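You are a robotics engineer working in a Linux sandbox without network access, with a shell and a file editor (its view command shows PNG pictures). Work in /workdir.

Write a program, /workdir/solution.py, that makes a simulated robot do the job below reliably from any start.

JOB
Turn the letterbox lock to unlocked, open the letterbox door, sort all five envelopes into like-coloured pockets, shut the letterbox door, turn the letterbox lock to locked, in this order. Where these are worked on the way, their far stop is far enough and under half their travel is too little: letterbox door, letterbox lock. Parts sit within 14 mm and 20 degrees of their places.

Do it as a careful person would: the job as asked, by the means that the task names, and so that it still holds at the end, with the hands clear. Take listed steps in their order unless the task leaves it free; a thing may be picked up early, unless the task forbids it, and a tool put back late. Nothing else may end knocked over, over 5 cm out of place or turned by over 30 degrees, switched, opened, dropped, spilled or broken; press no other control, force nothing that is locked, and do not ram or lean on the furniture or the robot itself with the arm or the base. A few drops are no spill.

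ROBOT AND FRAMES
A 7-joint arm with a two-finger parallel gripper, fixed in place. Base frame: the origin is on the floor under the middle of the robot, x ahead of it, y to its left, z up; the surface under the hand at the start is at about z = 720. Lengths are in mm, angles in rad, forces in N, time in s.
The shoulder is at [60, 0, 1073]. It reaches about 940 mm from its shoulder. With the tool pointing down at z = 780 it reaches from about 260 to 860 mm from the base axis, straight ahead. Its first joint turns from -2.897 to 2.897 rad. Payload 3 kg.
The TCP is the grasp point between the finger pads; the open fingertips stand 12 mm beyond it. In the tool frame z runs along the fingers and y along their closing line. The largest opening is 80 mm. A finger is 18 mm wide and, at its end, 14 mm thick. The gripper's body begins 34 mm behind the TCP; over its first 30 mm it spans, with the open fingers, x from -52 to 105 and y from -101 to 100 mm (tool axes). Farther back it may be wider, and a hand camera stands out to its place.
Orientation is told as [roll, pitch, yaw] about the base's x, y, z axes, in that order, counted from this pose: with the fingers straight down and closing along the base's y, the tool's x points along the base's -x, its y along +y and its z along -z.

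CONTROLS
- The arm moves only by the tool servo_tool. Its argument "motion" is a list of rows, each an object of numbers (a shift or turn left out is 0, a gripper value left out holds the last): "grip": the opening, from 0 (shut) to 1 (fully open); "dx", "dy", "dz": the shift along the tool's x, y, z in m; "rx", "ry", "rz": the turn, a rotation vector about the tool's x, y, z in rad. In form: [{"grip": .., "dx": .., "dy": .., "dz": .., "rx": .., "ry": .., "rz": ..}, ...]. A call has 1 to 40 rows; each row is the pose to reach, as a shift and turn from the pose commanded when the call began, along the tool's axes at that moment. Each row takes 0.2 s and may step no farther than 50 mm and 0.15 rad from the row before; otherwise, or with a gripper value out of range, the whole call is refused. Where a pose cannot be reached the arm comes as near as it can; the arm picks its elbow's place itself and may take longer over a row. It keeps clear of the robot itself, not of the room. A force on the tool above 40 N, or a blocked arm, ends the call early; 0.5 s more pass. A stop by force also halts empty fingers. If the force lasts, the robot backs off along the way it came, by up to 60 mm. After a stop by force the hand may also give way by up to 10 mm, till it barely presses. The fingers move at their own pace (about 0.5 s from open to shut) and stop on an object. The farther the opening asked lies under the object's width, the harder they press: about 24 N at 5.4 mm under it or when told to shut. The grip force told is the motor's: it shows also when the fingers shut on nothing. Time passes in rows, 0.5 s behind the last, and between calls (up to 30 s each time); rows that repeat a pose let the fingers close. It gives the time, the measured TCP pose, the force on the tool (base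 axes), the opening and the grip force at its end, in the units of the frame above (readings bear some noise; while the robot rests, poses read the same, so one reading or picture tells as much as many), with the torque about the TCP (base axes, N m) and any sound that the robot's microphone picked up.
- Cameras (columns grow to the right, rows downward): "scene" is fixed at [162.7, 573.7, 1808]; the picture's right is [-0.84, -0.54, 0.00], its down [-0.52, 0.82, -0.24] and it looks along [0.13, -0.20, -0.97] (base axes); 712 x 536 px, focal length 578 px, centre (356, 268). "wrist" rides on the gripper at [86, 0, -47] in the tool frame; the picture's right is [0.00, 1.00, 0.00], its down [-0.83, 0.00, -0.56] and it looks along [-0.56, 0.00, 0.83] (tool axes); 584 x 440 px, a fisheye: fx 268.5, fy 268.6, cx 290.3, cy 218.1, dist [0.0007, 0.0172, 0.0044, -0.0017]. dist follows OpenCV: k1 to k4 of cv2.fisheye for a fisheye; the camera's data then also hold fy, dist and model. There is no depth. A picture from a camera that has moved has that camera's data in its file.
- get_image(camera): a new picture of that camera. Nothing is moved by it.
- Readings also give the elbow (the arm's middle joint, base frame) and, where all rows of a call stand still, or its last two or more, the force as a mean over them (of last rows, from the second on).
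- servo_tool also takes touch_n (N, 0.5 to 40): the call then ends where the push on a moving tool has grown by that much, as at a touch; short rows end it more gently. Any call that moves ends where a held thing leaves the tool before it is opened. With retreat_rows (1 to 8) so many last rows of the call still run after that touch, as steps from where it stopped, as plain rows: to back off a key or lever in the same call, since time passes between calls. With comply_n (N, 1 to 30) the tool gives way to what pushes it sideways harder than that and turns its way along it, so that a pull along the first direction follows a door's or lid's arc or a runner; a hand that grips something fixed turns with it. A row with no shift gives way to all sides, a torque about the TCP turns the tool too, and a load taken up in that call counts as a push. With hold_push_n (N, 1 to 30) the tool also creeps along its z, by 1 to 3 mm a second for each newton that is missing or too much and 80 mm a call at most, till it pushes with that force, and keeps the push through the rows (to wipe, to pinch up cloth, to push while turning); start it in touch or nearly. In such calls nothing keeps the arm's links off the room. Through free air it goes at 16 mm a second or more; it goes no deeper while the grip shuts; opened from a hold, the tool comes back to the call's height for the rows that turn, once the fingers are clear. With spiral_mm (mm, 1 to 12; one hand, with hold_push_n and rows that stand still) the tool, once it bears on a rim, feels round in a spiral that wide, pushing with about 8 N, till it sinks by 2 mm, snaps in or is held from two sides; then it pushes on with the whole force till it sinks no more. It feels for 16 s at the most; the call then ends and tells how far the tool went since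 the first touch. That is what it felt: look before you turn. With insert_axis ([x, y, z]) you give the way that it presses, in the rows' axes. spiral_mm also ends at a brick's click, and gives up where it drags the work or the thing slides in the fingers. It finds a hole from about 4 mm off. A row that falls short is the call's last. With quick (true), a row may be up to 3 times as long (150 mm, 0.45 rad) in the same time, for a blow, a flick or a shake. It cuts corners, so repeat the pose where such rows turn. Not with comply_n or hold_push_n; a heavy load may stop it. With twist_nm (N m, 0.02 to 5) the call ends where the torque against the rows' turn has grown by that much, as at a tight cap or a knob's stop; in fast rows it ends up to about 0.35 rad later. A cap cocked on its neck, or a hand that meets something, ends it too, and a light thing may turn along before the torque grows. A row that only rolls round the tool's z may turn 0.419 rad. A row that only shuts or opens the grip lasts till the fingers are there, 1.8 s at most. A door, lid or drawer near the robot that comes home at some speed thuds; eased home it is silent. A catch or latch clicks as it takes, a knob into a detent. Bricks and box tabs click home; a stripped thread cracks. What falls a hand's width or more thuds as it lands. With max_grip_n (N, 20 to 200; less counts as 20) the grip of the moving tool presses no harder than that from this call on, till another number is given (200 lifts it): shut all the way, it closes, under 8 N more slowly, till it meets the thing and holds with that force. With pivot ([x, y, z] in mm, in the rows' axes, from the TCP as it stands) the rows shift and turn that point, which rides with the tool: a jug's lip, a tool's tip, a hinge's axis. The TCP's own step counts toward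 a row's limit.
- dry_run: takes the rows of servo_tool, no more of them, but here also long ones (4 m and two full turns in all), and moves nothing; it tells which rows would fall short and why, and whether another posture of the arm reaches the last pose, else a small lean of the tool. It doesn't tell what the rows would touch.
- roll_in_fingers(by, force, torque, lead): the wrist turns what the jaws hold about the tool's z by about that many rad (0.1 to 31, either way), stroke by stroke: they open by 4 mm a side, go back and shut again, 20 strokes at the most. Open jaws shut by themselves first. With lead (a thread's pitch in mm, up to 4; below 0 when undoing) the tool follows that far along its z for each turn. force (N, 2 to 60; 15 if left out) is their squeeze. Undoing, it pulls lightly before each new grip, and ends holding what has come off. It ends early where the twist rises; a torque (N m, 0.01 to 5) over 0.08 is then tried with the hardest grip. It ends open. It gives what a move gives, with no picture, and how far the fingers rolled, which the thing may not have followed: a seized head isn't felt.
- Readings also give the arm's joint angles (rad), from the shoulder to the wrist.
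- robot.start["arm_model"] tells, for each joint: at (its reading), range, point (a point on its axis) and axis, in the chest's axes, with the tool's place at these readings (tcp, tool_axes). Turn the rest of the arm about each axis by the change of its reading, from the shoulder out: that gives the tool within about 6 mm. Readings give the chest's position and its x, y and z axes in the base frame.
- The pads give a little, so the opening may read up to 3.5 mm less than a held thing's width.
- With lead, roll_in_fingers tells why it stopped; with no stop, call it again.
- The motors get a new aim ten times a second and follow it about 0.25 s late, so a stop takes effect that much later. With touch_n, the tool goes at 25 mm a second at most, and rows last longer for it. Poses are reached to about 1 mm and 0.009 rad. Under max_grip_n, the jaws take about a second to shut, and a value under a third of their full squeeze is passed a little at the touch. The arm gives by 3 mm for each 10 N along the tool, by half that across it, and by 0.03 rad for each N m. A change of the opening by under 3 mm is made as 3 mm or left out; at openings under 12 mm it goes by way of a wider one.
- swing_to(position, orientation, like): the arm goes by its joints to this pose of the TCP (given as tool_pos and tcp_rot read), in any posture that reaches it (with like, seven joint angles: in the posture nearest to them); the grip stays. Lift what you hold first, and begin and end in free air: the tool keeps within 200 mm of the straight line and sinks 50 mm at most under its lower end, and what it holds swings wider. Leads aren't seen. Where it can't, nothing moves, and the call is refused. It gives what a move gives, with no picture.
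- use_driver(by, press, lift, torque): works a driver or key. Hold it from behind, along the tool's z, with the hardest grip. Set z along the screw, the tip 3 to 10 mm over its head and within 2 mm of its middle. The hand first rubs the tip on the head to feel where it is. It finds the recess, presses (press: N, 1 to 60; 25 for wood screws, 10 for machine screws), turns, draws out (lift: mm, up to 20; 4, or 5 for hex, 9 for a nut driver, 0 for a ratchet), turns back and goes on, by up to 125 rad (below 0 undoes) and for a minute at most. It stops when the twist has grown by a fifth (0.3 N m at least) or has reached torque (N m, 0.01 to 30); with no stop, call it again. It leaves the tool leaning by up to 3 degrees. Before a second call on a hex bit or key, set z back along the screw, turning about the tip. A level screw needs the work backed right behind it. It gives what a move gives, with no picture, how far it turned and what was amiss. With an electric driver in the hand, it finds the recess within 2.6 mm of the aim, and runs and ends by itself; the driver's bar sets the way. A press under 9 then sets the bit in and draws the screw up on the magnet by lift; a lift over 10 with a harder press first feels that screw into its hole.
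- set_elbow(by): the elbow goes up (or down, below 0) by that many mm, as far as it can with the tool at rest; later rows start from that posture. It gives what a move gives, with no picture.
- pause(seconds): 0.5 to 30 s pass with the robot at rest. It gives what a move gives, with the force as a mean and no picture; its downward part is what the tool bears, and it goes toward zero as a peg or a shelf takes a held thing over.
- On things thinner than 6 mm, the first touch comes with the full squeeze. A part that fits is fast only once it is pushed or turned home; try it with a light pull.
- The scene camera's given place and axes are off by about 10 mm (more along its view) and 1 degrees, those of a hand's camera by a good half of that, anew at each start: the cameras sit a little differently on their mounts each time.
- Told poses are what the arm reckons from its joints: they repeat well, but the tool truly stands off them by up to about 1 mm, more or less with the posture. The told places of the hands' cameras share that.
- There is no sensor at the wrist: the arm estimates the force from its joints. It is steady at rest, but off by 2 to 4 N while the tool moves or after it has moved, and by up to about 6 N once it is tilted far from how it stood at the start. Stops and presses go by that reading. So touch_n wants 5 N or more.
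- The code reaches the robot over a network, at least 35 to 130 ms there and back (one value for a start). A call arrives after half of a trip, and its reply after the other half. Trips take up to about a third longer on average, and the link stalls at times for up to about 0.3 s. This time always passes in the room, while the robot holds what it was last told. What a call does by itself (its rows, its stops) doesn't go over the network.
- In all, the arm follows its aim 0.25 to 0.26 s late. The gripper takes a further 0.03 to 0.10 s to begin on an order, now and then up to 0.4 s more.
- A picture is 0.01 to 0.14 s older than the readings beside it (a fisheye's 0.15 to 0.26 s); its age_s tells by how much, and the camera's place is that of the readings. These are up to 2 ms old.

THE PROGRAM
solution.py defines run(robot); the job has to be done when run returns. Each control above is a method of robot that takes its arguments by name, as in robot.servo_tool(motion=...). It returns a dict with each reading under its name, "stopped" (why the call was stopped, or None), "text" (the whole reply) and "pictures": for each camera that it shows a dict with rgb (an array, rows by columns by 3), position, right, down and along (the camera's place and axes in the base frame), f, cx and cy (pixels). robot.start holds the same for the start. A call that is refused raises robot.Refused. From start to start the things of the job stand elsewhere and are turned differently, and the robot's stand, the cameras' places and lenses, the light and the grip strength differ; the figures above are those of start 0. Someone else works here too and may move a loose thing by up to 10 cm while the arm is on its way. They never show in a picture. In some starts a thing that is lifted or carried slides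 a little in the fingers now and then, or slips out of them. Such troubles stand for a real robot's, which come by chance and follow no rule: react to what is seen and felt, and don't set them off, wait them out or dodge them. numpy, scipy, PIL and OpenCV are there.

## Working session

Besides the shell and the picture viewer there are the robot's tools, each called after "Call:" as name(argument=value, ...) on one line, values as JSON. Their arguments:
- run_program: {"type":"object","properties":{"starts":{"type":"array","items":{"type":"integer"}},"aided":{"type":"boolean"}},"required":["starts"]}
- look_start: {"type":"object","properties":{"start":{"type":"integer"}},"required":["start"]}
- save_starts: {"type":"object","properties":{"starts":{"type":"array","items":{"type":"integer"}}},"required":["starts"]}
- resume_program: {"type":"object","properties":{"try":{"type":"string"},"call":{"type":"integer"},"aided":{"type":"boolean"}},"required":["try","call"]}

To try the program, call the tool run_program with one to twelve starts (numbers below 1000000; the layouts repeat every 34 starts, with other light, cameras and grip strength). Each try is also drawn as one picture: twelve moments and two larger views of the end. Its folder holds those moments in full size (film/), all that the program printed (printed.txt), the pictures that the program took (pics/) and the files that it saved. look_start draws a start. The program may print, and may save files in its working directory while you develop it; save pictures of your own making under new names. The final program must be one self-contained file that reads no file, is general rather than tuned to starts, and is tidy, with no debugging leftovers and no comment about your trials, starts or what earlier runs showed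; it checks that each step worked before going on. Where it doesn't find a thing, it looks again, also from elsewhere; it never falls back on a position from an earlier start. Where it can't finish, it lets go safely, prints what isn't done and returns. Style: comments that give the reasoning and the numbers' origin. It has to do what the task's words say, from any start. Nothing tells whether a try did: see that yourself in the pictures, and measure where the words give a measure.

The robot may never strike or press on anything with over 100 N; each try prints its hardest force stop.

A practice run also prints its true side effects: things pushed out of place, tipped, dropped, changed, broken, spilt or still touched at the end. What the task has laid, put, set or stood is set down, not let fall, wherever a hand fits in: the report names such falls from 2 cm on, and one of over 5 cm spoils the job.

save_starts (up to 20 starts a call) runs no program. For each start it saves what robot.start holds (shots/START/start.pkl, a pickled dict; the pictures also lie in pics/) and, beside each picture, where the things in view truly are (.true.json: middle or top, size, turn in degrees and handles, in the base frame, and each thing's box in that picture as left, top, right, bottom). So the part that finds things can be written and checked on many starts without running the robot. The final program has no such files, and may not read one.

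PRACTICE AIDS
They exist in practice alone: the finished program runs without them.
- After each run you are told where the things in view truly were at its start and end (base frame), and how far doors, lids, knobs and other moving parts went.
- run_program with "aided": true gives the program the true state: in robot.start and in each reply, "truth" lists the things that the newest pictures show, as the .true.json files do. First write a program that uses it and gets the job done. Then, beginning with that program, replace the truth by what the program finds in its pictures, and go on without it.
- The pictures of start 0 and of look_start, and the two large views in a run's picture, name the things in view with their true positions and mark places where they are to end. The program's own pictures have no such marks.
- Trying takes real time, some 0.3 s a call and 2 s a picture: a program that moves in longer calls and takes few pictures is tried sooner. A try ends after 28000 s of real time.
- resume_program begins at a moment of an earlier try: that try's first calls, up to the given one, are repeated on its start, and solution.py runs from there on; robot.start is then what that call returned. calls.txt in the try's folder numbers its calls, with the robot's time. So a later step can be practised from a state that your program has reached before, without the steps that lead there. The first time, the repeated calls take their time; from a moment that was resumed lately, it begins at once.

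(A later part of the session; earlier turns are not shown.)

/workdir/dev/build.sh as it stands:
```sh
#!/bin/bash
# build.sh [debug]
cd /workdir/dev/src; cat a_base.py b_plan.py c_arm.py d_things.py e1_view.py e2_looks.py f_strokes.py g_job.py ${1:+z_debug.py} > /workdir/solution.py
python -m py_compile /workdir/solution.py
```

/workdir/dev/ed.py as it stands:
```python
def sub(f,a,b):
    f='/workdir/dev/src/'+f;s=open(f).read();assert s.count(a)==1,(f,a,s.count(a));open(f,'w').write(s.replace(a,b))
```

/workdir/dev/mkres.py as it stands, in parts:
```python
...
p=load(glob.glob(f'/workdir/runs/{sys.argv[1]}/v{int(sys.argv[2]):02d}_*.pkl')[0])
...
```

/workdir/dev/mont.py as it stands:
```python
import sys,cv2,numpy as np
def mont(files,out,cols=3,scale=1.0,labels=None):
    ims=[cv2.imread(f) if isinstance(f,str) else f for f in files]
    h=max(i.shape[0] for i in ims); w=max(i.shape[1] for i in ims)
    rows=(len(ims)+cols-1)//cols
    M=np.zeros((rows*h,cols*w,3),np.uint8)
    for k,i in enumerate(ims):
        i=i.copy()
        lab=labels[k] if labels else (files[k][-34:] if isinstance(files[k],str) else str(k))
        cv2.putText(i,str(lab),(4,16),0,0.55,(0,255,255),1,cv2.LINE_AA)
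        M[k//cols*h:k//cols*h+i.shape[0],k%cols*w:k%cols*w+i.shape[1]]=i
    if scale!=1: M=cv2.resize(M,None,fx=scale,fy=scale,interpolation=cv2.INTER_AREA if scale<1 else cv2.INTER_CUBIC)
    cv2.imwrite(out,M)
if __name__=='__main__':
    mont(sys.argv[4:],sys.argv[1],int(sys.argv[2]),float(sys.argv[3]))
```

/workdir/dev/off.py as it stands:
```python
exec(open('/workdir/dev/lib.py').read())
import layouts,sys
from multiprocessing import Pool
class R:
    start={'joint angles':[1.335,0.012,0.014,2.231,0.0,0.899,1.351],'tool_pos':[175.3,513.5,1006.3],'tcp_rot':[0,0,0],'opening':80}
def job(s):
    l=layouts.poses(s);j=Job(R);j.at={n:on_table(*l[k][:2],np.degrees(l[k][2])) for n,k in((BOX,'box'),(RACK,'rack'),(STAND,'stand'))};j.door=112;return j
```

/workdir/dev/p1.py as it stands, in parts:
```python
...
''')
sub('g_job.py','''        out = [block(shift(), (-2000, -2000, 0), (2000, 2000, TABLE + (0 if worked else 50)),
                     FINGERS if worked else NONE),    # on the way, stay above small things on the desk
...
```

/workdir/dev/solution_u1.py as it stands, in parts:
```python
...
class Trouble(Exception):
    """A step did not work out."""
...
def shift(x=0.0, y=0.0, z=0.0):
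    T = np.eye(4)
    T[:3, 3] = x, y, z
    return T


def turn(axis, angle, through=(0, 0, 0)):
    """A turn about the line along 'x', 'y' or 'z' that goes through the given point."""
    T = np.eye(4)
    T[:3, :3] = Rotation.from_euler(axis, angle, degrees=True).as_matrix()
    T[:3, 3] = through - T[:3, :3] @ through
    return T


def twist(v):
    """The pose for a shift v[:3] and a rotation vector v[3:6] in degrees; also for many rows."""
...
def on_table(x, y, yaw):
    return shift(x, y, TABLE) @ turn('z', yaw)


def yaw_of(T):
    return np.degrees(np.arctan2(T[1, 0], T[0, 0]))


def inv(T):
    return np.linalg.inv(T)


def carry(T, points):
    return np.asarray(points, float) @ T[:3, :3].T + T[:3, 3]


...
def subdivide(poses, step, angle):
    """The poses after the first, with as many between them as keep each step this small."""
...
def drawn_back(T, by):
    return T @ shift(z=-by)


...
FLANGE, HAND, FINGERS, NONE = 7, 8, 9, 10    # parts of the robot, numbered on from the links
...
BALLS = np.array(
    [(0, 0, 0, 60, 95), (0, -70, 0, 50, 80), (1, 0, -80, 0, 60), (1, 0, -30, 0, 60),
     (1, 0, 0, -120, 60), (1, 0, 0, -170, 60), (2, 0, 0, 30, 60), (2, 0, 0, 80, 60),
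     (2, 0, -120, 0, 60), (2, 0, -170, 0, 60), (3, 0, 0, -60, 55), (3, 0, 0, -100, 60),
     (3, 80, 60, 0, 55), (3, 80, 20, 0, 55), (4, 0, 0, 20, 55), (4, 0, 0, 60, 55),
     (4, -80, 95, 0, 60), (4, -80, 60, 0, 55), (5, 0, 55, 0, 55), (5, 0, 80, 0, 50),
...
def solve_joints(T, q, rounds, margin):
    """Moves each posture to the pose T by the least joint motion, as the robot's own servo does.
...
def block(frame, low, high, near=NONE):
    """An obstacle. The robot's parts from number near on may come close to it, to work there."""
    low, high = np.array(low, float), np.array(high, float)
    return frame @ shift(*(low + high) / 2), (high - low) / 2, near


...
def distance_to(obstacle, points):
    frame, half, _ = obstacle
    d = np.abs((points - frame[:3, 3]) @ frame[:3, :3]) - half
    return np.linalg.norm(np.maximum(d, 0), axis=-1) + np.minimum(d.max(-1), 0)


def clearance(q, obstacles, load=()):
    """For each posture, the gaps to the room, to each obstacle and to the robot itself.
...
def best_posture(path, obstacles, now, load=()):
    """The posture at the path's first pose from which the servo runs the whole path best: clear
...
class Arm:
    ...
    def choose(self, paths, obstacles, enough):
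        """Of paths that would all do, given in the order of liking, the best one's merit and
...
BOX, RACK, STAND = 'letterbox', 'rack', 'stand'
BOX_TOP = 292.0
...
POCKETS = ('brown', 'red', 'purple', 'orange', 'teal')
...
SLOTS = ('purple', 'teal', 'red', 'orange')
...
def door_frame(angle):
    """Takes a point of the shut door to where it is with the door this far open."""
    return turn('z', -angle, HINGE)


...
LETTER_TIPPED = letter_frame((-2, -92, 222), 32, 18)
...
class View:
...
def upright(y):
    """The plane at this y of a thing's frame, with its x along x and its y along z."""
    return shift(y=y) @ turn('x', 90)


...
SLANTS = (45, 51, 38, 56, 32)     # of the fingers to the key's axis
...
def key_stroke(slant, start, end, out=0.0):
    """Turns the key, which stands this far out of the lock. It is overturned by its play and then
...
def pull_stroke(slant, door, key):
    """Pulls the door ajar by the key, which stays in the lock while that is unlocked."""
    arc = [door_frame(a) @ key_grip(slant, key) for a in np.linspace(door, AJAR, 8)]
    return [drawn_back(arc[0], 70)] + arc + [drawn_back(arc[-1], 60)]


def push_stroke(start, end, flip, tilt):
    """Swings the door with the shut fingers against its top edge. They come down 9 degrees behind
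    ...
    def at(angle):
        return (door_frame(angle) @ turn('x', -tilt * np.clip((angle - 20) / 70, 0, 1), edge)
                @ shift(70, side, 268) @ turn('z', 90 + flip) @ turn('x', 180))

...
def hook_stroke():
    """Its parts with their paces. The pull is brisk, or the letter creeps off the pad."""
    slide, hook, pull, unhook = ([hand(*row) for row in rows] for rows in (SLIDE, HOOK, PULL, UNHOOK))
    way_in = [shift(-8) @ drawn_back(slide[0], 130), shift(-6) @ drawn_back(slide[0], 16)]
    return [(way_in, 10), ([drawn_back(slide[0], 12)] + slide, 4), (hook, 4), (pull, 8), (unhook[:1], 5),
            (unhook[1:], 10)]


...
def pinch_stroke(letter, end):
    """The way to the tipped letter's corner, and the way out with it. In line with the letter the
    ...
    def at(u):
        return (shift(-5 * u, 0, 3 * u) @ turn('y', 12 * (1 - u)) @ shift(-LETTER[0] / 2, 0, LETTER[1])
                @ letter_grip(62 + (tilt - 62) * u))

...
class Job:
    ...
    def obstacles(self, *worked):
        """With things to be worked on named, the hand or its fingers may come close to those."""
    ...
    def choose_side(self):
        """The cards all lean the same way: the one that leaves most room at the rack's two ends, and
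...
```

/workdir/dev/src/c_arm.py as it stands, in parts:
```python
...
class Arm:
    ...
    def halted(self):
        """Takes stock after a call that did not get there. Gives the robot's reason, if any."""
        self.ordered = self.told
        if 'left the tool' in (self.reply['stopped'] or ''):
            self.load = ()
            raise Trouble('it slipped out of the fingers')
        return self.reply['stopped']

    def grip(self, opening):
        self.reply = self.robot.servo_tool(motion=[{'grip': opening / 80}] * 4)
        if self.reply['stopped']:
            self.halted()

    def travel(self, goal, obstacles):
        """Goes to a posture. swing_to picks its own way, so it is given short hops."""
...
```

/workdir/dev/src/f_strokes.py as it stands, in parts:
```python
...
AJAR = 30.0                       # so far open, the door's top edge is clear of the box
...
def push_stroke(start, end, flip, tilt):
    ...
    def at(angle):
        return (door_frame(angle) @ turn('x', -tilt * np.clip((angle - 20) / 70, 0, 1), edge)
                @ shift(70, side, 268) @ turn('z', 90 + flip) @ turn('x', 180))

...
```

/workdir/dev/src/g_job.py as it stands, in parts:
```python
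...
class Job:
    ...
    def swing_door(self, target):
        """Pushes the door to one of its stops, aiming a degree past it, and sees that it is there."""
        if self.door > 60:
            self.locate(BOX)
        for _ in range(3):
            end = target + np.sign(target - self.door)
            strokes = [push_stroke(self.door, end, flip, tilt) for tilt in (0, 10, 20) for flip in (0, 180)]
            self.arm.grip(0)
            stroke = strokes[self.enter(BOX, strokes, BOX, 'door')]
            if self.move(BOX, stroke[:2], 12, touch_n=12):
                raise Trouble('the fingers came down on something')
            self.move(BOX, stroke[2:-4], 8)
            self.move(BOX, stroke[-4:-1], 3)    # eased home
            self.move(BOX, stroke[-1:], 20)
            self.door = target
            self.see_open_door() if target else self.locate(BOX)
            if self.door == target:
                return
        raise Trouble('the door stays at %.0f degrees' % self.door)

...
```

View /workdir/runs/047_start108/film.png

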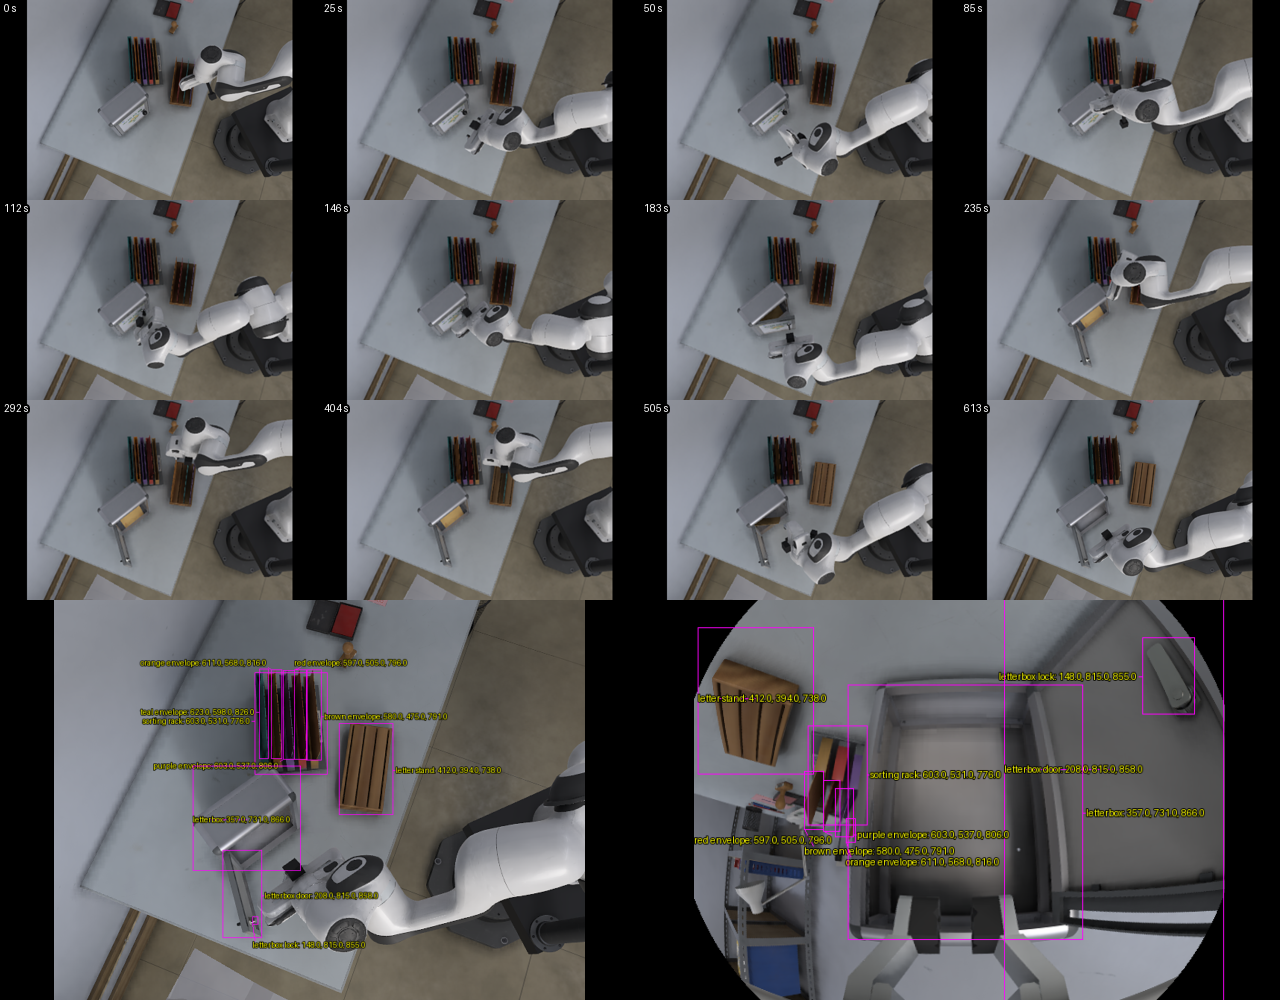

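```bash
cd /workdir; cat > solution.py <<'EOF'
def run(robot):
    print(robot.start['text'])
    print(robot.pause(seconds=0.7)['text'])
    robot.get_image(camera='wrist')
EOF
```

```text
(no output)
```

Call:
resume_program(try="046_start108", call=217, aided=true)

```text
start 108: the program ran to its end; ended at 361 s after 2 calls; force stops 1, the hardest at 40 N; side effects: post orange is still touched; picture: runs/048_start108/film.png
truly, at the start (base frame, mm): letterbox lock middle [344.0, 650.0, 863.0], turned to 0.0 degrees (shut 0.0, open 90.0); letterbox door middle [318.0, 712.0, 858.0], turned to 0.0 degrees (shut 0.0, open 112.0); sorting rack middle [603.0, 531.0, 776.0], turned -19.0 degrees; red envelope middle [422.0, 410.0, 781.0], turned -32.0 degrees; purple envelope middle [387.0, 356.0, 781.0], turned -32.0 degrees; orange envelope middle [439.0, 437.0, 781.0], turned -32.0 degrees; teal envelope middle [404.0, 383.0, 781.0], turned -32.0 degrees; letter stand middle [411.0, 394.0, 738.0], turned -32.0 degrees; black key middle [327.0, 653.0, 863.0], turned 17.0 degrees; letterbox middle [361.0, 725.0, 866.0], turned -73.0 degrees
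truly, at the end (base frame, mm): letterbox lock middle [149.0, 804.0, 855.0], turned to 87.8 degrees (shut 0.0, open 90.0); letterbox door middle [209.0, 805.0, 858.0], turned to 112.0 degrees (shut 0.0, open 112.0); sorting rack middle [603.0, 531.0, 776.0], turned -19.0 degrees; brown envelope middle [370.0, 720.0, 832.0], turned -164.0 degrees; red envelope middle [598.0, 504.0, 796.0], turned -19.0 degrees; purple envelope middle [602.0, 537.0, 806.0], turned -19.0 degrees; orange envelope middle [439.0, 437.0, 787.0], turned -32.0 degrees; teal envelope middle [405.0, 385.0, 781.0], turned -32.0 degrees; letter stand middle [412.0, 395.0, 738.0], turned -32.0 degrees; letterbox middle [361.0, 725.0, 866.0], turned -74.0 degrees; rubber stamp middle [742.0, 297.0, 759.0], turned -57.0 degrees
truly, parts that move: letterbox lock turns from 0 (shut) to 90 (open) degrees: 0 at the start, 0 to 87.8 on the way, 87.8 at the end; letterbox door turns from 0 (shut) to 112 (open) degrees: 0 at the start, 0 to 112 on the way, 112 at the end
time_s: 359.4
tool_pos: [399.4, 462.8, 813.2]
tcp_rot: [0.045, 0.002, 2.583]
wrist_force: [-3.0, 1.3, -1.9]
mean force: [-3.81, 0.97, 0.86]
wrist_torque: [-0.14, -0.1, 0.05]
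opening: 1.5
grasp_force: 0.9
joint angles: [0.791, 0.513, 0.145, 2.087, -0.138, 0.595, -1.548]
elbow: [211.0, 168.9, 1308.1]
joints allow a turn about the tool's z of: [4.363, -2.618]
chest position: [-0.1, 0.1, 1073.1]
chest axes: [[1.0, 0.0, 0.0], [0.0, 1.0, 0.0], [0.0, 0.0, 1.0]]
stops so far: 1, the hardest at 40 N
stopped in row 1: the force on the tool passed its limit at 40 N (the readings are from after the stop); the commanded pose is now the measured one
time_s: 360.7
tool_pos: [399.4, 462.8, 813.4]
tcp_rot: [0.045, 0.004, 2.583]
wrist_force: [-3.0, 1.3, -2.0]
mean force: [-2.93, 1.27, -1.93]
wrist_torque: [-0.14, -0.09, 0.06]
opening: 1.5
grasp_force: 0.9
joint angles: [0.791, 0.511, 0.145, 2.087, -0.138, 0.595, -1.548]
elbow: [211.0, 168.9, 1308.1]
chest position: [-0.1, 0.1, 1073.1]
chest axes: [[1.0, 0.0, 0.0], [0.0, 1.0, 0.0], [0.0, 0.0, 1.0]]
stops so far: 1, the hardest at 40 N
```

```bash
cd /workdir/dev; ./build.sh; ls ../runs | tail -2; ls ../runs/$(ls ../runs | tail -1)/pics; cat layouts.py | head -40; cat z1.py | head -30
```

```text
047_start108
048_start108
257_wrist.json
257_wrist.png
import json,os,numpy as np
def load(s):
    T={}
    for c in('wrist','scene'):
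        for t in json.load(open(f'/workdir/shots/{s}/pics/000_{c}.true.json'))['things']: T[t['name']]=t
    return T
def poses(s):
    T=load(s);o={}
    if 'letterbox' in T: o['box']=(*T['letterbox']['centre'][:2],np.radians(T['letterbox']['yaw']))
    else:
        d=T['letterbox door'];pv=np.array(d['pivot'][:2]);h=np.array(d['handles'][0][:2])
        a=np.arctan2(*(h-pv)[::-1])-np.arctan2(-62.6+44.7,145)
        R=np.array([[np.cos(a),-np.sin(a)],[np.sin(a),np.cos(a)]])
        o['box']=(*(pv-R@[-86,-44.7]),a)
    o['rack']=(*T['sorting rack']['centre'][:2],np.radians(T['sorting rack']['yaw']))
    E=np.array([T[c+' envelope']['centre'][:2] for c in('purple','teal','red','orange')]);a=np.radians(T['red envelope']['yaw'])
    o['env']=E
    o['stand']=(*(E.mean(0)-4*np.array([-np.sin(a),np.cos(a)])),a)
    return o
if __name__=='__main__':
    import cv2
    from mont import mont
    ims=[]
    for s in range(34):
        o=poses(s);im=np.full((400,330,3),255,np.uint8)
        P=lambda p:(int(30+p[0]/3),int(290-p[1]/3))
        def rect(c,sx,sy,col,off=(0,0)):
            R=np.array([[np.cos(c[2]),-np.sin(c[2])],[np.sin(c[2]),np.cos(c[2])]])
            cv2.polylines(im,[np.array([P(c[:2]+R@(np.array([i*sx/2,j*sy/2])+off)) for i,j in((1,1),(1,-1),(-1,-1),(-1,1))])],1,col,1,cv2.LINE_AA)
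        rect(o['box'],215,100,(0,0,0));rect(o['rack'],256,172,(200,0,0));rect(o['stand'],236,116,(0,0,200));rect(o['box'],200,250,(0,200,0),(59,-62-34-125))
        cv2.circle(im,P((60,0)),30,(0,0,0),1);cv2.putText(im,str(s),(5,390),0,1,(0,0,0),2)
        ims.append(im);print(s,{k:np.round([v[0],v[1],np.degrees(v[2])]).astype(int).tolist() for k,v in o.items() if k!='env'})
    mont(ims,'/workdir/dev/m1.png',9,0.66)
exec(open('off.py').read())
def f(s):
    j=job(s);t=time.process_time();j.choose_side();o=f'{s}:{j.side:+d} {time.process_time()-t:.0f}s'
    for k,c in enumerate(POCKETS[1:]):
        j.in_rack=list(POCKETS[1:k+1]);j.untaken=list(POCKETS[k+1:])+['brown'];best=0
        for n,g in enumerate(CARD_GRIPS):
            m=min(j.arm.choose([draw_stroke(j.at[STAND]@card_in_slot(c)@turn('z',f),g) for f in(0,180)],j.obstacles(STAND),3.6)[0],j.best_way_in(c,[g])[0])-abs(g[0,3])/200
            if m>best: best=m;bn=n
            if m>2.6: break
        o+=' %.1f'%best+(f'/{bn}' if best and bn else '')
    j.in_rack=list(SLOTS);j.untaken=[]
    return o+' b%.1f'%j.best_way_in('brown',[letter_grip(t) for t in LETTER_TILTS])[0]
with Pool(2) as p: print(' | '.join(p.map(f,range(34))))
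```

```bash
cd /workdir/dev; grep -h "^STOP" ../runs/0[34]*/log.txt | grep -v "as much as was asked" | cut -c1-150 | sort | uniq -c | sort -rn | head -20; cat lib.py | head -20; cat > z4.py <<'EOF'
exec(open('off.py').read())
def merits(j):
    B=j.at[BOX];c=lambda S,*w:j.arm.choose([B@np.array(s) for s in S],j.obstacles(*w),3.0)[:2]
    o={}
    j.door=0;j.in_rack=[];j.untaken=list(POCKETS);j.side=-1
    o['unl']=min(c([key_stroke(s,a,b) for s in SLANTS],BOX) for a,b in((0,45),(45,90)))
    o['pull']=c([pull_stroke(s,0,90) for s in SLANTS],BOX)
    j.door=30;o['open']=c([push_stroke(30,113,f,t) for t in(0,10,20) for f in(0,180)],BOX,'door')
    j.door=112;j.in_rack=list(SLOTS);j.untaken=['brown']
    o['hook']=c([[T for p,_ in hook_stroke() for T in p]],BOX)
    j.letter=LETTER_TIPPED
    o['pinch']=c([sum(pinch_stroke(j.letter,e),[]) for e in((80,-140,130),(120,-135,150),(60,-140,60))],BOX)
    j.untaken=[];j.in_rack=list(POCKETS)
    o['shut']=c([push_stroke(112,-1,f,t) for t in(0,10,20) for f in(0,180)],BOX,'door')
    return o
def f(s):
    out=[]
    for d,a in((0,0),(15,-6),(15,6)):
        j=job(s);B=j.at[BOX];u=B[:2,3]-(60,0);u/=np.linalg.norm(u)
        j.at[BOX]=shift(*u*d)@B@turn('z',a)
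        out.append(merits(j))
    return f'{s:2d} '+' '.join(k+' '+'/'.join('%.1f'%o[k][0] for o in out) for k in out[0])
with Pool(2) as p: print('\n'.join(p.map(f,range(34))))
EOF
time OMP_NUM_THREADS=1 python z4.py
```

```text
      1 STOP take_letter.move.move.f stopped in row 13: the arm was blocked (hand on something outside); the commanded pose is now the me [0.0, 1.2, -4.3] [43
      1 STOP take_card.move.f stopped in row 5: the held thing left the tool; the commanded pose is now the measured one [0.7, -0.1, 1.3] [590.9, 280.2, 866.8
      1 STOP take_card.move.f stopped in row 5: the held thing left the tool; the commanded pose is now the measured one [-1.5, 3.0, -0.2] [370.5, 267.0, 926.
      1 STOP take_card.move.f stopped in row 4: the held thing left the tool; the commanded pose is now the measured one [1.4, 0.2, 0.0] [450.7, 283.5, 912.9]
      1 STOP take_card.move.f stopped in row 4: the held thing left the tool; the commanded pose is now the measured one [0.9, -0.6, -0.4] [546.7, 241.3, 922.
      1 STOP swing_door.locate.travel.<genexpr>.swing.f the force on the tool passed its limit at 66 N (the readings are from after the stop); the commanded [
      1 STOP swing_door.enter.travel.<genexpr>.swing.f the force on the tool passed its limit at 51 N (the readings are from after the stop); the commanded [-
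      1 STOP steepen_grip.travel.<genexpr>.swing.f the held thing left the tool; the commanded pose is now the measured one [-0.8, 0.4, 2.8] [76.1, 551.8, 105
      1 STOP set_lock.work_key.move.move.f stopped in row 40: the held thing left the tool; the commanded pose is now the measured one [-1.5, -1.3, -0.2] [346
      1 STOP place.move.f stopped in row 11: the held thing left the tool; the commanded pose is now the measured one [-0.3, -0.5, 0.2] [653.2, 474.3, 910.0]
      1 STOP place.enter.travel.<genexpr>.swing.f the held thing left the tool; the commanded pose is now the measured one [1.7, -1.5, -2.1] [588.0, 353.8, 10
      1 STOP place.enter.travel.<genexpr>.swing.f the held thing left the tool; the commanded pose is now the measured one [-0.5, 2.2, -1.8] [418.7, 448.1, 10
      1 STOP move.f stopped in row 5: the force on the tool passed its limit at 42 N (the readings are from after the st [1.4, 0.1, 1.0] [312.2, 337.8, 733.4]
      1 STOP goto.travel.<genexpr>.swing.f the force on the tool passed its limit at 49 N (the readings are from after the stop); the commanded [-1.8, 0.0, 6.
import sys,glob,pickle,time,os
for f in 'a_base b_plan c_arm d_things e1_view e2_looks f_strokes g_job'.split(): exec(open(f'/workdir/dev/src/{f}.py').read())
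from mont import mont
np.set_printoptions(precision=1,suppress=True,linewidth=200)
def load(f):
    p=pickle.load(open(f,'rb'));p['rgb']=cv2.imread(f[:-3]+'png')[...,::-1];p['tag']=f.split('/')[-1].split('_')[1];p['file']=f;return p
def pics(run,tag='*',cam='wrist'): return [load(f) for f in sorted(glob.glob(f'/workdir/runs/{run}/v*_{tag}_{cam}.pkl'))]
def true(p,name):
    b=p['truth'][name];return on_table(*b['centre'][:2],b['yaw'])
RUNS=sorted({f.split('/')[3] for f in glob.glob('/workdir/runs/0*/v0[89]_door6_wrist.pkl')})
def save(name,ims,cols,scale=1):
    h=max(i.shape[0] for i in ims);w=max(i.shape[1] for i in ims);ims=[np.pad(np.clip(i,0,255).astype(np.uint8) if i.ndim==3 else np.clip(i,0,255).astype(np.uint8)[...,None].repeat(3,2),((0,h-i.shape[0]+2),(0,w-i.shape[1]+2),(0,0))) for i in ims]
    ims+=[0*ims[0]]*(-len(ims)%cols);o=np.vstack([np.hstack(ims[i:i+cols]) for i in range(0,len(ims),cols)])
    cv2.imwrite('/workdir/dev/'+name,cv2.resize(o[...,::-1],None,fx=scale,fy=scale,interpolation=cv2.INTER_AREA if scale<1 else cv2.INTER_CUBIC))
def ticks(im,xs,ys,step=10,gain=1):
    im=np.clip(im*gain,0,255).astype(np.uint8).copy();o=im.copy()
    for vals,ax in((xs,0),(ys,1)):
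        for u in range(int(np.ceil(min(vals)/step))*step,int(max(vals))+1,step):
            c=int(round((u-vals[0])/(vals[1]-vals[0])));cv2.line(o,*(((c,0),(c,9999)) if ax==0 else((0,c),(9999,c))),(255,255,0) if u%(5*step)==0 else(0,255,255),1)
            if u%(2*step)==0:
 0 unl 3.1/3.0/3.5 pull 3.1/3.3/3.3 open 4.2/4.2/4.2 hook 3.1/3.1/3.2 pinch 4.1/4.2/4.1 shut 4.3/3.9/4.3
 1 unl 4.0/4.1/4.2 pull 3.3/3.3/3.6 open 4.2/4.2/4.1 hook 3.6/3.6/3.7 pinch 3.8/4.1/4.0 shut 4.3/4.3/4.3
 2 unl 3.5/3.9/3.7 pull 3.7/3.4/3.1 open 4.2/4.2/4.2 hook 3.6/3.7/3.5 pinch 4.2/4.2/4.1 shut 4.0/4.2/4.2
 3 unl 4.1/4.1/4.1 pull 3.2/3.4/3.5 open 4.1/4.1/4.1 hook 2.9/3.1/0.0 pinch 3.3/3.4/3.2 shut 4.4/4.4/4.3
 4 unl 3.9/3.7/4.2 pull 3.3/3.6/3.5 open 4.1/4.2/4.2 hook 3.5/3.5/3.7 pinch 4.2/4.3/4.2 shut 3.8/3.6/4.1
 5 unl 4.2/4.1/4.2 pull 3.6/3.7/3.7 open 4.2/3.4/4.2 hook 3.3/3.3/3.4 pinch 4.2/4.3/4.2 shut 4.2/4.2/4.3
 6 unl 3.8/3.1/3.6 pull 3.5/3.6/3.6 open 4.2/3.3/3.3 hook 3.4/3.3/3.7 pinch 4.2/4.3/4.2 shut 3.9/0.0/4.2
 7 unl 3.5/3.2/3.9 pull 2.7/3.0/2.9 open 4.2/4.2/4.2 hook 2.8/2.8/2.8 pinch 3.5/3.7/3.0 shut 4.4/4.4/4.4
 8 unl 3.9/4.0/4.1 pull 3.0/3.1/3.1 open 4.1/4.1/4.1 hook 2.7/2.7/3.0 pinch 3.5/3.2/3.3 shut 4.3/4.4/4.3
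 9 unl 3.9/4.1/4.0 pull 3.7/3.8/4.1 open 4.1/4.1/4.1 hook 3.6/3.6/3.0 pinch 3.4/3.7/3.5 shut 4.3/4.4/4.3
10 unl 3.2/3.8/3.3 pull 3.2/3.3/3.3 open 4.1/4.1/4.1 hook 3.4/3.3/2.7 pinch 3.5/3.2/3.1 shut 4.2/4.3/4.1
11 unl 4.0/4.1/3.7 pull 3.8/3.3/4.1 open 4.1/4.1/4.1 hook 3.4/3.3/2.7 pinch 3.2/3.2/3.1 shut 4.2/4.3/4.1
12 unl 3.9/3.6/4.1 pull 3.2/3.3/3.2 open 4.2/4.2/4.2 hook 2.9/3.1/3.2 pinch 3.0/3.8/3.3 shut 4.4/4.3/4.4
13 unl 3.9/3.6/4.1 pull 3.6/3.3/3.2 open 4.2/4.2/4.2 hook 2.9/3.0/3.2 pinch 3.2/3.5/3.3 shut 4.4/4.3/4.4
14 unl 3.2/3.9/3.4 pull 3.8/4.0/3.8 open 4.1/4.1/4.1 hook 3.0/2.9/2.7 pinch 3.5/3.2/3.8 shut 4.2/4.3/4.2
15 unl 4.1/4.1/4.1 pull 3.2/3.2/3.8 open 4.1/4.1/4.1 hook 3.2/3.2/3.4 pinch 3.4/3.3/3.2 shut 4.3/4.4/4.3
16 unl 3.9/4.0/3.4 pull 3.6/3.3/3.4 open 4.1/4.1/4.1 hook 3.6/3.6/2.9 pinch 3.8/3.9/3.8 shut 4.4/4.3/4.4
17 unl 4.1/4.0/4.0 pull 3.4/3.7/3.5 open 4.2/3.8/4.2 hook 3.5/3.6/3.7 pinch 4.2/4.2/4.2 shut 4.3/3.3/3.3
18 unl 2.9/3.1/3.0 pull 2.9/3.0/2.9 open 4.1/4.1/4.1 hook 3.1/3.5/3.0 pinch 3.1/3.2/3.8 shut 4.2/4.3/4.1
19 unl 4.1/4.1/4.0 pull 4.0/4.1/4.2 open 4.2/3.7/4.2 hook 3.7/3.9/3.7 pinch 4.2/4.2/4.2 shut 4.2/4.2/4.3
20 unl 3.6/3.3/3.9 pull 3.2/3.3/3.2 open 4.2/4.2/4.2 hook 3.4/3.4/3.5 pinch 4.1/4.2/4.1 shut 4.3/3.8/4.3
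21 unl 3.9/4.1/3.8 pull 3.2/3.2/3.5 open 4.1/4.1/4.1 hook 3.5/3.4/2.9 pinch 3.2/3.3/3.2 shut 4.4/4.4/4.3
22 unl 4.0/4.1/3.7 pull 3.9/3.9/4.1 open 4.1/4.1/4.1 hook 2.9/3.6/2.8 pinch 3.4/3.7/3.8 shut 4.3/4.4/4.3
23 unl 4.1/4.1/4.2 pull 3.3/3.6/3.6 open 4.2/4.2/4.1 hook 3.7/3.7/3.8 pinch 4.1/4.2/4.1 shut 4.3/4.1/4.3
24 unl 3.9/3.6/4.0 pull 3.1/3.7/3.2 open 4.2/4.2/4.2 hook 3.4/3.5/3.5 pinch 4.0/4.1/3.8 shut 4.3/4.3/4.3
25 unl 4.1/4.1/3.9 pull 4.1/4.0/4.1 open 4.1/4.1/4.1 hook 3.0/3.6/1.8 pinch 3.5/3.7/3.8 shut 4.3/4.4/4.3
26 unl 4.2/3.9/4.2 pull 3.6/3.9/3.8 open 4.1/4.2/4.2 hook 3.6/3.5/3.7 pinch 4.2/4.2/4.2 shut 3.8/3.6/4.1
27 unl 4.1/4.1/4.1 pull 3.3/3.7/3.5 open 4.2/4.2/4.2 hook 3.5/3.4/3.6 pinch 4.2/4.2/4.2 shut 4.2/4.1/4.2
28 unl 4.1/4.0/4.0 pull 3.2/3.0/3.4 open 4.1/4.2/4.1 hook 2.7/2.7/3.1 pinch 3.2/3.3/3.1 shut 4.4/4.4/4.4
29 unl 3.7/3.9/3.7 pull 3.1/3.6/3.4 open 4.2/3.6/4.2 hook 3.3/3.3/3.5 pinch 4.2/4.3/4.2 shut 4.2/4.2/4.3
30 unl 4.0/3.9/4.1 pull 3.2/3.4/3.3 open 4.2/4.2/4.2 hook 3.5/3.5/3.6 pinch 3.8/4.1/3.8 shut 4.3/4.3/4.3
31 unl 4.0/4.1/3.8 pull 4.1/3.9/4.2 open 4.1/4.1/4.1 hook 2.9/3.2/2.8 pinch 3.8/3.9/3.9 shut 4.3/4.3/4.0
32 unl 4.1/4.2/3.9 pull 4.2/4.2/4.2 open 4.2/4.2/4.2 hook 2.9/3.2/3.1 pinch 4.2/4.2/4.1 shut 4.3/4.2/4.3
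33 unl 4.2/4.2/4.1 pull 4.2/4.2/4.2 open 4.2/4.2/4.2 hook 2.7/3.5/2.9 pinch 4.2/4.3/4.1 shut 4.2/4.2/4.3
real	1m27.609s
user	2m34.068s
sys	0m5.583s
```

```bash
cd /workdir/dev; cat > z5.py <<'EOF'
exec(open('off.py').read())
def f(s):
    o=f'{s:2d} '
    for d,a in((15,-6),(30,-10),(50,-10),(70,0),(90,0)):
        j=job(s);B=j.at[BOX];u=B[:2,3]-(60,0);u/=np.linalg.norm(u)
        B=j.at[BOX]=shift(*u*d)@B@turn('z',a);j.side=-1
        c=lambda S,*w:j.arm.choose([B@np.array(s) for s in S],j.obstacles(*w),3.0)[:2]
        j.untaken=[];j.in_rack=list(POCKETS)
        for a0,a1 in((30,113),(112,-1)):
            j.door=a0
            m,i=c([push_stroke(a0,a1,f,t) for t in(0,10,20,30,40) for f in(0,180)],BOX,'door')
            o+=' %.1f(%s)'%(m,'-' if i is None else i//2*10)
        o+=' |'
    return o
def g(s):
    o=f'{s:2d} '
    for d,a in((0,0),(0,3),(0,6),(15,6),(-15,6),(15,10)):
        for side in(-1,1):
            j=job(s);B=j.at[BOX];u=B[:2,3]-(60,0);u/=np.linalg.norm(u)
            B=j.at[BOX]=shift(*u*d)@B@turn('z',a);j.side=side;j.in_rack=list(SLOTS);j.untaken=['brown']
            P=B@np.array([T for p,_ in hook_stroke() for T in p])
            m,q=best_posture(P,j.obstacles(BOX),j.arm.joints)
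            o+=' %.1f'%m
            if m<2 and q is not None:
                q=q[None];G=[]
                for T in subdivide(P,30,6): q=solve_joints(T,q,8,.04)[0];G.append(clearance(q,j.obstacles(BOX))[0])
                G=np.min(G,0);o+=f'[ob{G.argmin()}:{G.min():.0f}]'
        o+=' |'
    return o
with Pool(2) as p:
    print('\n'.join(p.map(f,[2,4,5,6,17,19,20,26,29])));print('\n'.join(p.map(g,[3,7,8,10,25,28])))
EOF
time OMP_NUM_THREADS=1 python z5.py
```

```text
 2  4.2(0) 4.2(10) | 3.5(0) 4.2(20) | 4.1(10) 3.8(20) | 3.6(0) 4.1(20) | 4.0(10) 3.6(20) |
 4  4.2(10) 3.6(20) | 3.2(10) 3.3(30) | 3.9(20) 3.5(40) | 3.3(10) 3.6(30) | 3.9(20) 3.5(40) |
 5  3.4(0) 4.2(20) | 4.1(10) 4.1(30) | 3.4(10) 3.4(30) | 4.1(10) 4.1(30) | 3.5(10) 3.6(30) |
 6  3.3(10) 3.4(30) | 3.6(20) 0.0(-) | 3.9(30) 0.0(-) | 3.7(20) 0.0(-) | 3.6(30) 0.0(-) |
17  3.8(0) 3.3(10) | 4.2(10) 3.5(20) | 3.8(10) 3.9(30) | 4.1(10) 3.7(20) | 3.8(10) 3.7(30) |
19  3.7(0) 4.2(20) | 4.1(10) 3.2(20) | 3.6(10) 3.8(30) | 3.9(10) 3.5(20) | 0.0(-) 0.0(-) |
20  4.2(0) 3.8(0) | 4.2(0) 4.2(10) | 4.0(0) 3.8(10) | 4.2(0) 4.2(10) | 4.0(0) 3.9(10) |
26  4.2(10) 3.6(20) | 3.2(10) 3.4(30) | 3.9(20) 3.5(40) | 3.4(10) 3.6(30) | 3.7(20) 3.1(40) |
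29  3.6(0) 4.2(20) | 4.1(10) 4.1(30) | 3.5(10) 3.6(30) | 4.1(10) 4.1(30) | 3.6(10) 3.7(30) |
 3  2.9 2.3 | 2.5 1.8[ob15:7] | -11.8[ob15:-4] -12.9[ob15:-4] | -12.5[ob15:-4] -15.0[ob16:-6] | 2.3 1.3[ob15:5] | -22.7[ob16:-14] -24.7[ob16:-16] |
 7  2.8 2.8 | 2.8 2.8 | 2.8 2.8 | 2.8 2.8 | -75.0[ob0:-66] -75.0[ob0:-66] | 2.7 2.7 |
 8  2.7 2.7 | 2.8 2.8 | 2.9 2.9 | 3.0 3.0 | 2.8 2.8 | 3.2 3.2 |
10  3.4 3.4 | 3.3 3.3 | 2.8 2.8 | 2.7 2.7 | 2.8 2.8 | 2.4 2.7 |
25  3.0 3.2 | 2.6 2.6 | 2.3 2.3 | 1.8[ob10:3] 2.0 | 2.5 2.5 | -22.3[ob10:-13] -17.9[ob10:-9] |
28  2.7 2.7 | 2.9 2.9 | 3.0 3.0 | 3.1 3.1 | 2.9 2.9 | 3.1 3.1 |
real	0m28.804s
user	0m50.056s
sys	0m1.647s
```

```bash
cd /workdir/dev; cat > z6.py <<'EOF'
exec(open('off.py').read())
import re
D=[]
for d in sorted(glob.glob('/workdir/runs/0[34]*/log.txt')):
    if int(d.split('/')[3][:3])<37: continue
    L=open(d).read().split('\n');s=int(re.search(r'start(\d+)',d)[1])%34
    def box(tag):
        for l in L:
            m=re.search(r'box\[([-\d.]+), ([-\d.]+), [\d.]+\] ([-\d.]+)',l)
            if l.startswith('look') and tag in l and m: return on_table(*map(float,m.groups()))
    a,b,c=box('calibrate'),box('takeletter'),None
    if a is not None and b is not None: T=inv(a)@b;D.append((s,*T[:2,3],yaw_of(T)))
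D=np.array(D);print(len(D),np.percentile(D[:,1:],[0,5,50,95,100],axis=0),D[np.isin(D[:,0],(3,6,7,25))],sep='\n')
def g(s):
    rng=np.random.default_rng(s);j=job(s);j.door=112;j.choose_side();side=j.side;H=[];Q=[]
    for k in range(10):
        j=job(s);B=j.at[BOX]=j.at[BOX]@twist([*rng.uniform(-9,9,2),0,0,0,rng.uniform(-5,4)]);j.side=side;j.in_rack=list(SLOTS);j.untaken=['brown']
        H.append(best_posture(B@np.array([T for p,_ in hook_stroke() for T in p]),j.obstacles(BOX),j.arm.joints)[0])
        j.letter=LETTER_TIPPED@twist([*rng.uniform(-8,8,3),*rng.uniform(-3,3,3)])
        Q.append(j.arm.choose([B@np.array(sum(pinch_stroke(j.letter,e),[])) for e in((80,-140,130),(120,-135,150),(60,-140,60))],j.obstacles(BOX),3)[0])
    return f'{s}:{min(H):.1f},{min(Q):.1f}'+(f'(fails {sum(h<=0 for h in H)})' if min(H)<=0 else '')
with Pool(2) as p: print(' | '.join(p.map(g,range(34))))
EOF
time OMP_NUM_THREADS=1 python z6.py
```

```text
34
[[-2.5 -4.9 -5. ]
 [-1.5 -1.8 -2. ]
 [ 0.  -0.5 -0. ]
 [ 2.2  1.1  1. ]
 [ 2.2  1.4  1. ]]
[[25.  -0.9 -0.5 -1. ]
 [ 7.  -2.5 -2.  -1. ]
 [25.  -0.9 -0.5 -0. ]
 [ 6.  -1.2 -0.7 -1. ]
 [25.  -0.3 -1.4 -1. ]
 [ 6.  -1.2 -0.7 -2. ]]
0:3.0,4.2 | 1:3.6,3.7 | 2:3.5,4.1 | 3:2.7,3.2 | 4:3.4,4.2 | 5:3.1,4.2 | 6:3.2,4.2 | 7:2.7,2.9 | 8:2.7,3.0 | 9:3.4,3.2 | 10:3.2,3.2 | 11:2.8,3.2 | 12:2.8,3.0 | 13:2.7,3.1 | 14:2.7,3.1 | 15:3.1,3.1 | 16:3.1,3.6 | 17:3.5,4.2 | 18:2.7,3.1 | 19:3.7,4.2 | 20:3.3,4.1 | 21:3.4,3.2 | 22:2.9,3.2 | 23:3.6,4.0 | 24:3.4,3.7 | 25:2.3,3.2 | 26:3.4,4.2 | 27:3.4,4.2 | 28:2.7,3.1 | 29:3.2,4.2 | 30:3.4,3.6 | 31:2.7,3.5 | 32:2.8,4.1 | 33:2.7,4.1
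real	2m4.641s
user	3m52.755s
sys	0m4.928s
```

```bash
cd /workdir/dev; cat > z7.py <<'EOF'
exec(open('off.py').read())
def ps(start,end,flip,tilt,ramp,x=70):
    edge,side,lead=((x,-36,256),-27,-9) if end>start else((x,-50,278),-59,9)
    at=lambda a:door_frame(a)@turn('x',-ramp(a,tilt),edge)@shift(x,side,268)@turn('z',90+flip)@turn('x',180)
    arc=[at(a) for a in np.linspace(start+lead,end,24)];off=at(end+lead/4)
    return [drawn_back(arc[0],70)]+arc+[off,drawn_back(off,70)]
old=lambda a,t:t*np.clip((a-20)/70,0,1);new=lambda a,t:np.clip((a-30)/2,0,t)
H=BALLS[BALLS[:,0]==HAND];box=block(shift(),(-108,-50,0),(108,50,BOX_TOP))
for nm,r in(('old',old),('new',new)):
    for a0,a1 in((30,113),(112,-1)):
        print(nm,a0,a1,[(t,f,round(min((distance_to(box,carry(T,H[:,1:4]))-H[:,4]).min() for T in subdivide(ps(a0,a1,f,t,r),5,1)))) for t in(0,20,30,40) for f in(0,180)])
def f(s):
    o=f'{s:2d} '
    for d,a in((0,0),(8,-5),(15,-6),(30,-10),(50,-10),(70,0)):
        j=job(s);B=j.at[BOX];u=B[:2,3]-(60,0);u/=np.linalg.norm(u)
        B=j.at[BOX]=shift(*u*d)@B@turn('z',a);j.side=-1
        c=lambda S,*w:j.arm.choose([B@np.array(s) for s in S],j.obstacles(*w),3.5)[:2]
        j.untaken=[];j.in_rack=list(POCKETS)
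        for a0,a1 in((30,113),(112,-1)):
            j.door=a0
            m,i=c([ps(a0,a1,f,t,new) for t in(0,10,20,30,40) for f in(0,180)],BOX,'door')
            o+=' %.1f(%s)'%(m,'-' if i is None else f'{i//2*10}{"ab"[i%2]}')
        o+=' |'
    return o
with Pool(2) as p: print('\n'.join(p.map(f,[2,4,5,6,17,19,20,26,29])))
EOF
OMP_NUM_THREADS=1 python z7.py; cat mkres.py; cat xb.sh
```

```text
old 30 113 [(0, 0, 8), (0, 180, 8), (20, 0, 7), (20, 180, 8), (30, 0, 1), (30, 180, 8), (40, 0, -5), (40, 180, 8)]
old 112 -1 [(0, 0, 9), (0, 180, 9), (20, 0, 9), (20, 180, 9), (30, 0, 9), (30, 180, 9), (40, 0, 7), (40, 180, 9)]
new 30 113 [(0, 0, 8), (0, 180, 8), (20, 0, 8), (20, 180, 8), (30, 0, 8), (30, 180, 8), (40, 0, 8), (40, 180, 8)]
new 112 -1 [(0, 0, 9), (0, 180, 9), (20, 0, 9), (20, 180, 9), (30, 0, 9), (30, 180, 9), (40, 0, 9), (40, 180, 9)]
 2  4.2(0a) 4.0(0a) | 4.2(0a) 4.2(10a) | 4.2(0a) 4.2(10a) | 3.5(0a) 4.2(20a) | 4.1(10a) 3.8(20a) | 3.6(0a) 4.1(20a) |
 4  4.1(0a) 3.8(10a) | 4.2(10a) 4.0(20a) | 4.2(10a) 3.6(20a) | 4.1(20a) 4.1(40a) | 3.9(20a) 3.5(40a) | 4.1(20a) 3.6(30a) |
 5  4.2(0a) 4.2(10a) | 3.9(0a) 4.2(20a) | 4.2(10a) 4.2(20a) | 4.1(10a) 4.1(30a) | 4.1(20a) 3.4(30a) | 4.1(10a) 4.1(30a) |
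 6  4.2(10a) 3.9(20a) | 3.9(10a) 3.9(30a) | 4.1(20a) 3.4(30a) | 3.6(20a) 0.0(-) | 3.9(30a) 0.0(-) | 3.7(20a) 0.0(-) |
17  4.2(0a) 4.3(10a) | 4.1(0a) 3.8(10a) | 3.8(0a) 4.2(20a) | 4.2(10a) 3.5(20a) | 3.8(10a) 3.9(30a) | 4.1(10a) 3.7(20a) |
19  4.2(0a) 4.2(10a) | 4.0(0a) 3.7(10a) | 3.7(0a) 4.2(20a) | 4.1(10a) 4.1(30a) | 3.6(10a) 3.8(30a) | 3.9(10a) 3.5(20a) |
20  4.2(0a) 4.3(0a) | 4.2(0a) 4.1(0a) | 4.2(0a) 3.8(0a) | 4.2(0a) 4.2(10a) | 4.0(0a) 3.8(10a) | 4.2(0a) 4.2(10a) |
26  4.1(0a) 3.8(10a) | 4.2(10a) 4.0(20a) | 4.2(10a) 3.6(20a) | 4.1(20a) 3.4(30a) | 3.9(20a) 3.5(40a) | 4.1(20a) 3.6(30a) |
29  4.2(0a) 4.2(10a) | 4.0(0a) 3.6(10a) | 3.6(0a) 4.2(20a) | 4.1(10a) 4.1(30a) | 3.5(10a) 3.6(30a) | 4.1(10a) 4.1(30a) |
"""mkres.py RUN N 'code' : experiment that restores the Job from a logged view"""
exec(open('lib.py').read())
p=load(glob.glob(f'/workdir/runs/{sys.argv[1]}/v{int(sys.argv[2]):02d}_*.pkl')[0])
import re
v=View(p,p['q']);err=p['hand']@inv(p['T'])
L=open(f'/workdir/runs/{sys.argv[1]}/log.txt').read();offs=np.radians(np.array(re.findall(r'offs\[(.*?)\]',L)[-1].split(),float)/10)
mount=inv(arm_error(p['q'],offs)[0]@v.told)@p['pose']
open('xa.py','w').write(f'''
def run(robot):
    j=Job(Spy(robot));j.mount=np.array({mount.tolist()});j.arm.offsets=np.array({offs.tolist()})
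    j.at={{k:np.array(v) for k,v in { {k:v.tolist() for k,v in p['at'].items()} }.items()}}
    j.door={p['door']};j.key=90;j.untaken={p['untaken']};j.in_rack=[c for c in POCKETS if c not in j.untaken];j.side={p['side']}
'''+''.join('    '+l+'\n' for l in sys.argv[3].split('\n')))
#!/bin/bash
cd /workdir/dev; ./build.sh debug; cat xh.py $1 >> ../solution.py
```

```bash
cd /workdir/dev; PYTHONPATH=. python - <<'EOF'
from ed import sub
sub('f_strokes.py', """    it. Tilt leans the hand about the edge that touches, where the arm can't reach upright.\"\"\"""",
"""    it. Tilt leans the hand about the edge that touches, where the arm can't reach upright. It
    fades out toward AJAR, at a rate that keeps the camera 8 mm off the box's roof.\"\"\"""")
sub('f_strokes.py', "turn('x', -tilt * np.clip((angle - 20) / 70, 0, 1), edge)", "turn('x', -np.clip((angle - AJAR) / 2, 0, tilt), edge)")
sub('g_job.py', """            strokes = [push_stroke(self.door, end, flip, tilt) for tilt in (0, 10, 20) for flip in (0, 180)]
""", """            strokes = [push_stroke(self.door, end, flip, tilt)
                       for tilt in (0, 10, 20, 30, 40) for flip in (0, 180)]
""")
sub('c_arm.py', """        if self.reply['stopped']:
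            self.halted()

    def travel""", """        if self.reply['stopped']:
            raise Trouble('the fingers stopped short: %s' % self.halted())

    def travel""")
EOF
sed -n 340,348p ../runs/047_start108/calls.txt; cat xh.py | head -20
python mkres.py 047_start108 44 'log("shut", j.attempt(j.swing_door, 0))
_ps=push_stroke
def forced(t): globals()["push_stroke"]=lambda a,b,f,tilt:_ps(a,b,f,t)
forced(40)
log("open40", j.attempt(j.open_door))
log("shut40", j.attempt(j.swing_door, 0))
forced(30)
log("open30", j.attempt(j.open_door))
globals()["push_stroke"]=_ps
log("shut", j.attempt(j.swing_door, 0))
log("lock", j.attempt(j.set_lock, LOCKED))'; ./xb.sh xa.py; python -m py_compile ../solution.py
```

```text
340 577.6 s swing_to
341 579.1 s swing_to
342 581.0 s swing_to
343 582.5 s swing_to
344 583.8 s pause
345 583.9 s get_image
346 586.2 s servo_tool
347 588.0 s servo_tool
348 589.8 s servo_tool
# ---- experiment harness (appended after z_debug)
def setup(robot,door=0,untaken=(),in_rack=('red','purple','brown')):
    r=Spy(robot);j=Job(r);r.get_image(camera='scene')
    for n,k in((BOX,'letterbox'),(RACK,'sorting rack'),(STAND,'letter stand')):
        if k in TRUTH: j.at[n]=on_table(*TRUTH[k]['centre'][:2],TRUTH[k]['yaw'])
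    j.door=door;j.untaken=list(untaken);j.in_rack=list(in_rack);j.side=-1
    return j
NP=[0]
def snap(j,tag,*names):
    p=j.robot.get_image(camera='wrist')['pictures']['wrist'];cv2.imwrite(f'x{NP[0]:02d}.png',p['rgb'][...,::-1]);NP[0]+=1
    print(tag,[(TRUTH[n]['centre'],TRUTH[n].get('yaw'),TRUTH[n].get('tilt')) for n in names],'op',j.arm.opening,'F',j.arm.reply.get('wrist_force'))
def goto(j,path,*worked):
    m,i,q=j.arm.choose(path,j.obstacles(*worked),9);print('merit',round(m,1),i);j.arm.travel(q,j.obstacles());return path[i]
def rows(j,poses,grips=None,**o):
    arm=j.arm;R=[]
    for i,T in enumerate(poses):
        D=inv(arm.ordered)@T;r=dict(zip(('dx','dy','dz','rx','ry','rz'),map(float,[*D[:3,3]/1000,*Rotation.from_matrix(D[:3,:3]).as_rotvec()])))
        if grips is not None: r['grip']=float(grips[i])/80
        R.append(r)
    arm.reply=j.robot.servo_tool(motion=R,**o)
```

Call:
resume_program(try="047_start108", call=345, aided=true)

```text
start 108: the program ran to its end; ended at 930 s after 182 calls; force stops 0; side effects: none; picture: runs/049_start108/film.png
truly, at the start (base frame, mm): letterbox lock middle [344.0, 650.0, 863.0], turned to 0.0 degrees (shut 0.0, open 90.0); letterbox door middle [318.0, 712.0, 858.0], turned to 0.0 degrees (shut 0.0, open 112.0); sorting rack middle [603.0, 531.0, 776.0], turned -19.0 degrees; red envelope middle [422.0, 410.0, 781.0], turned -32.0 degrees; purple envelope middle [387.0, 356.0, 781.0], turned -32.0 degrees; orange envelope middle [439.0, 437.0, 781.0], turned -32.0 degrees; teal envelope middle [404.0, 383.0, 781.0], turned -32.0 degrees; letter stand middle [411.0, 394.0, 738.0], turned -32.0 degrees; black key middle [327.0, 653.0, 863.0], turned 17.0 degrees; letterbox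 middle [361.0, 725.0, 866.0], turned -73.0 degrees
truly, at the end (base frame, mm): letterbox lock middle [336.0, 661.0, 863.0], turned to 2.2 degrees (shut 0.0, open 90.0); letterbox door middle [316.0, 725.0, 858.0], turned to 0.0 degrees (shut 0.0, open 112.0); sorting rack middle [603.0, 531.0, 776.0], turned -19.0 degrees; brown envelope middle [580.0, 475.0, 791.0], turned -19.0 degrees; red envelope middle [597.0, 505.0, 796.0], turned -19.0 degrees; purple envelope middle [603.0, 537.0, 806.0], turned -19.0 degrees; orange envelope middle [611.0, 568.0, 816.0], turned -19.0 degrees; teal envelope middle [623.0, 598.0, 826.0], turned -19.0 degrees; black key middle [319.0, 666.0, 863.0], turned 11.0 degrees; letterbox middle [359.0, 734.0, 866.0], turned -78.0 degrees; letter stand middle [412.0, 394.0, 738.0], turned -32.0 degrees
truly, parts that move: letterbox lock turns from 0 (shut) to 90 (open) degrees: 0 at the start, 0 to 87.7 on the way, 2.2 at the end; letterbox door turns from 0 (shut) to 112 (open) degrees: 0 at the start, 0 to 112 on the way, 0 at the end
```

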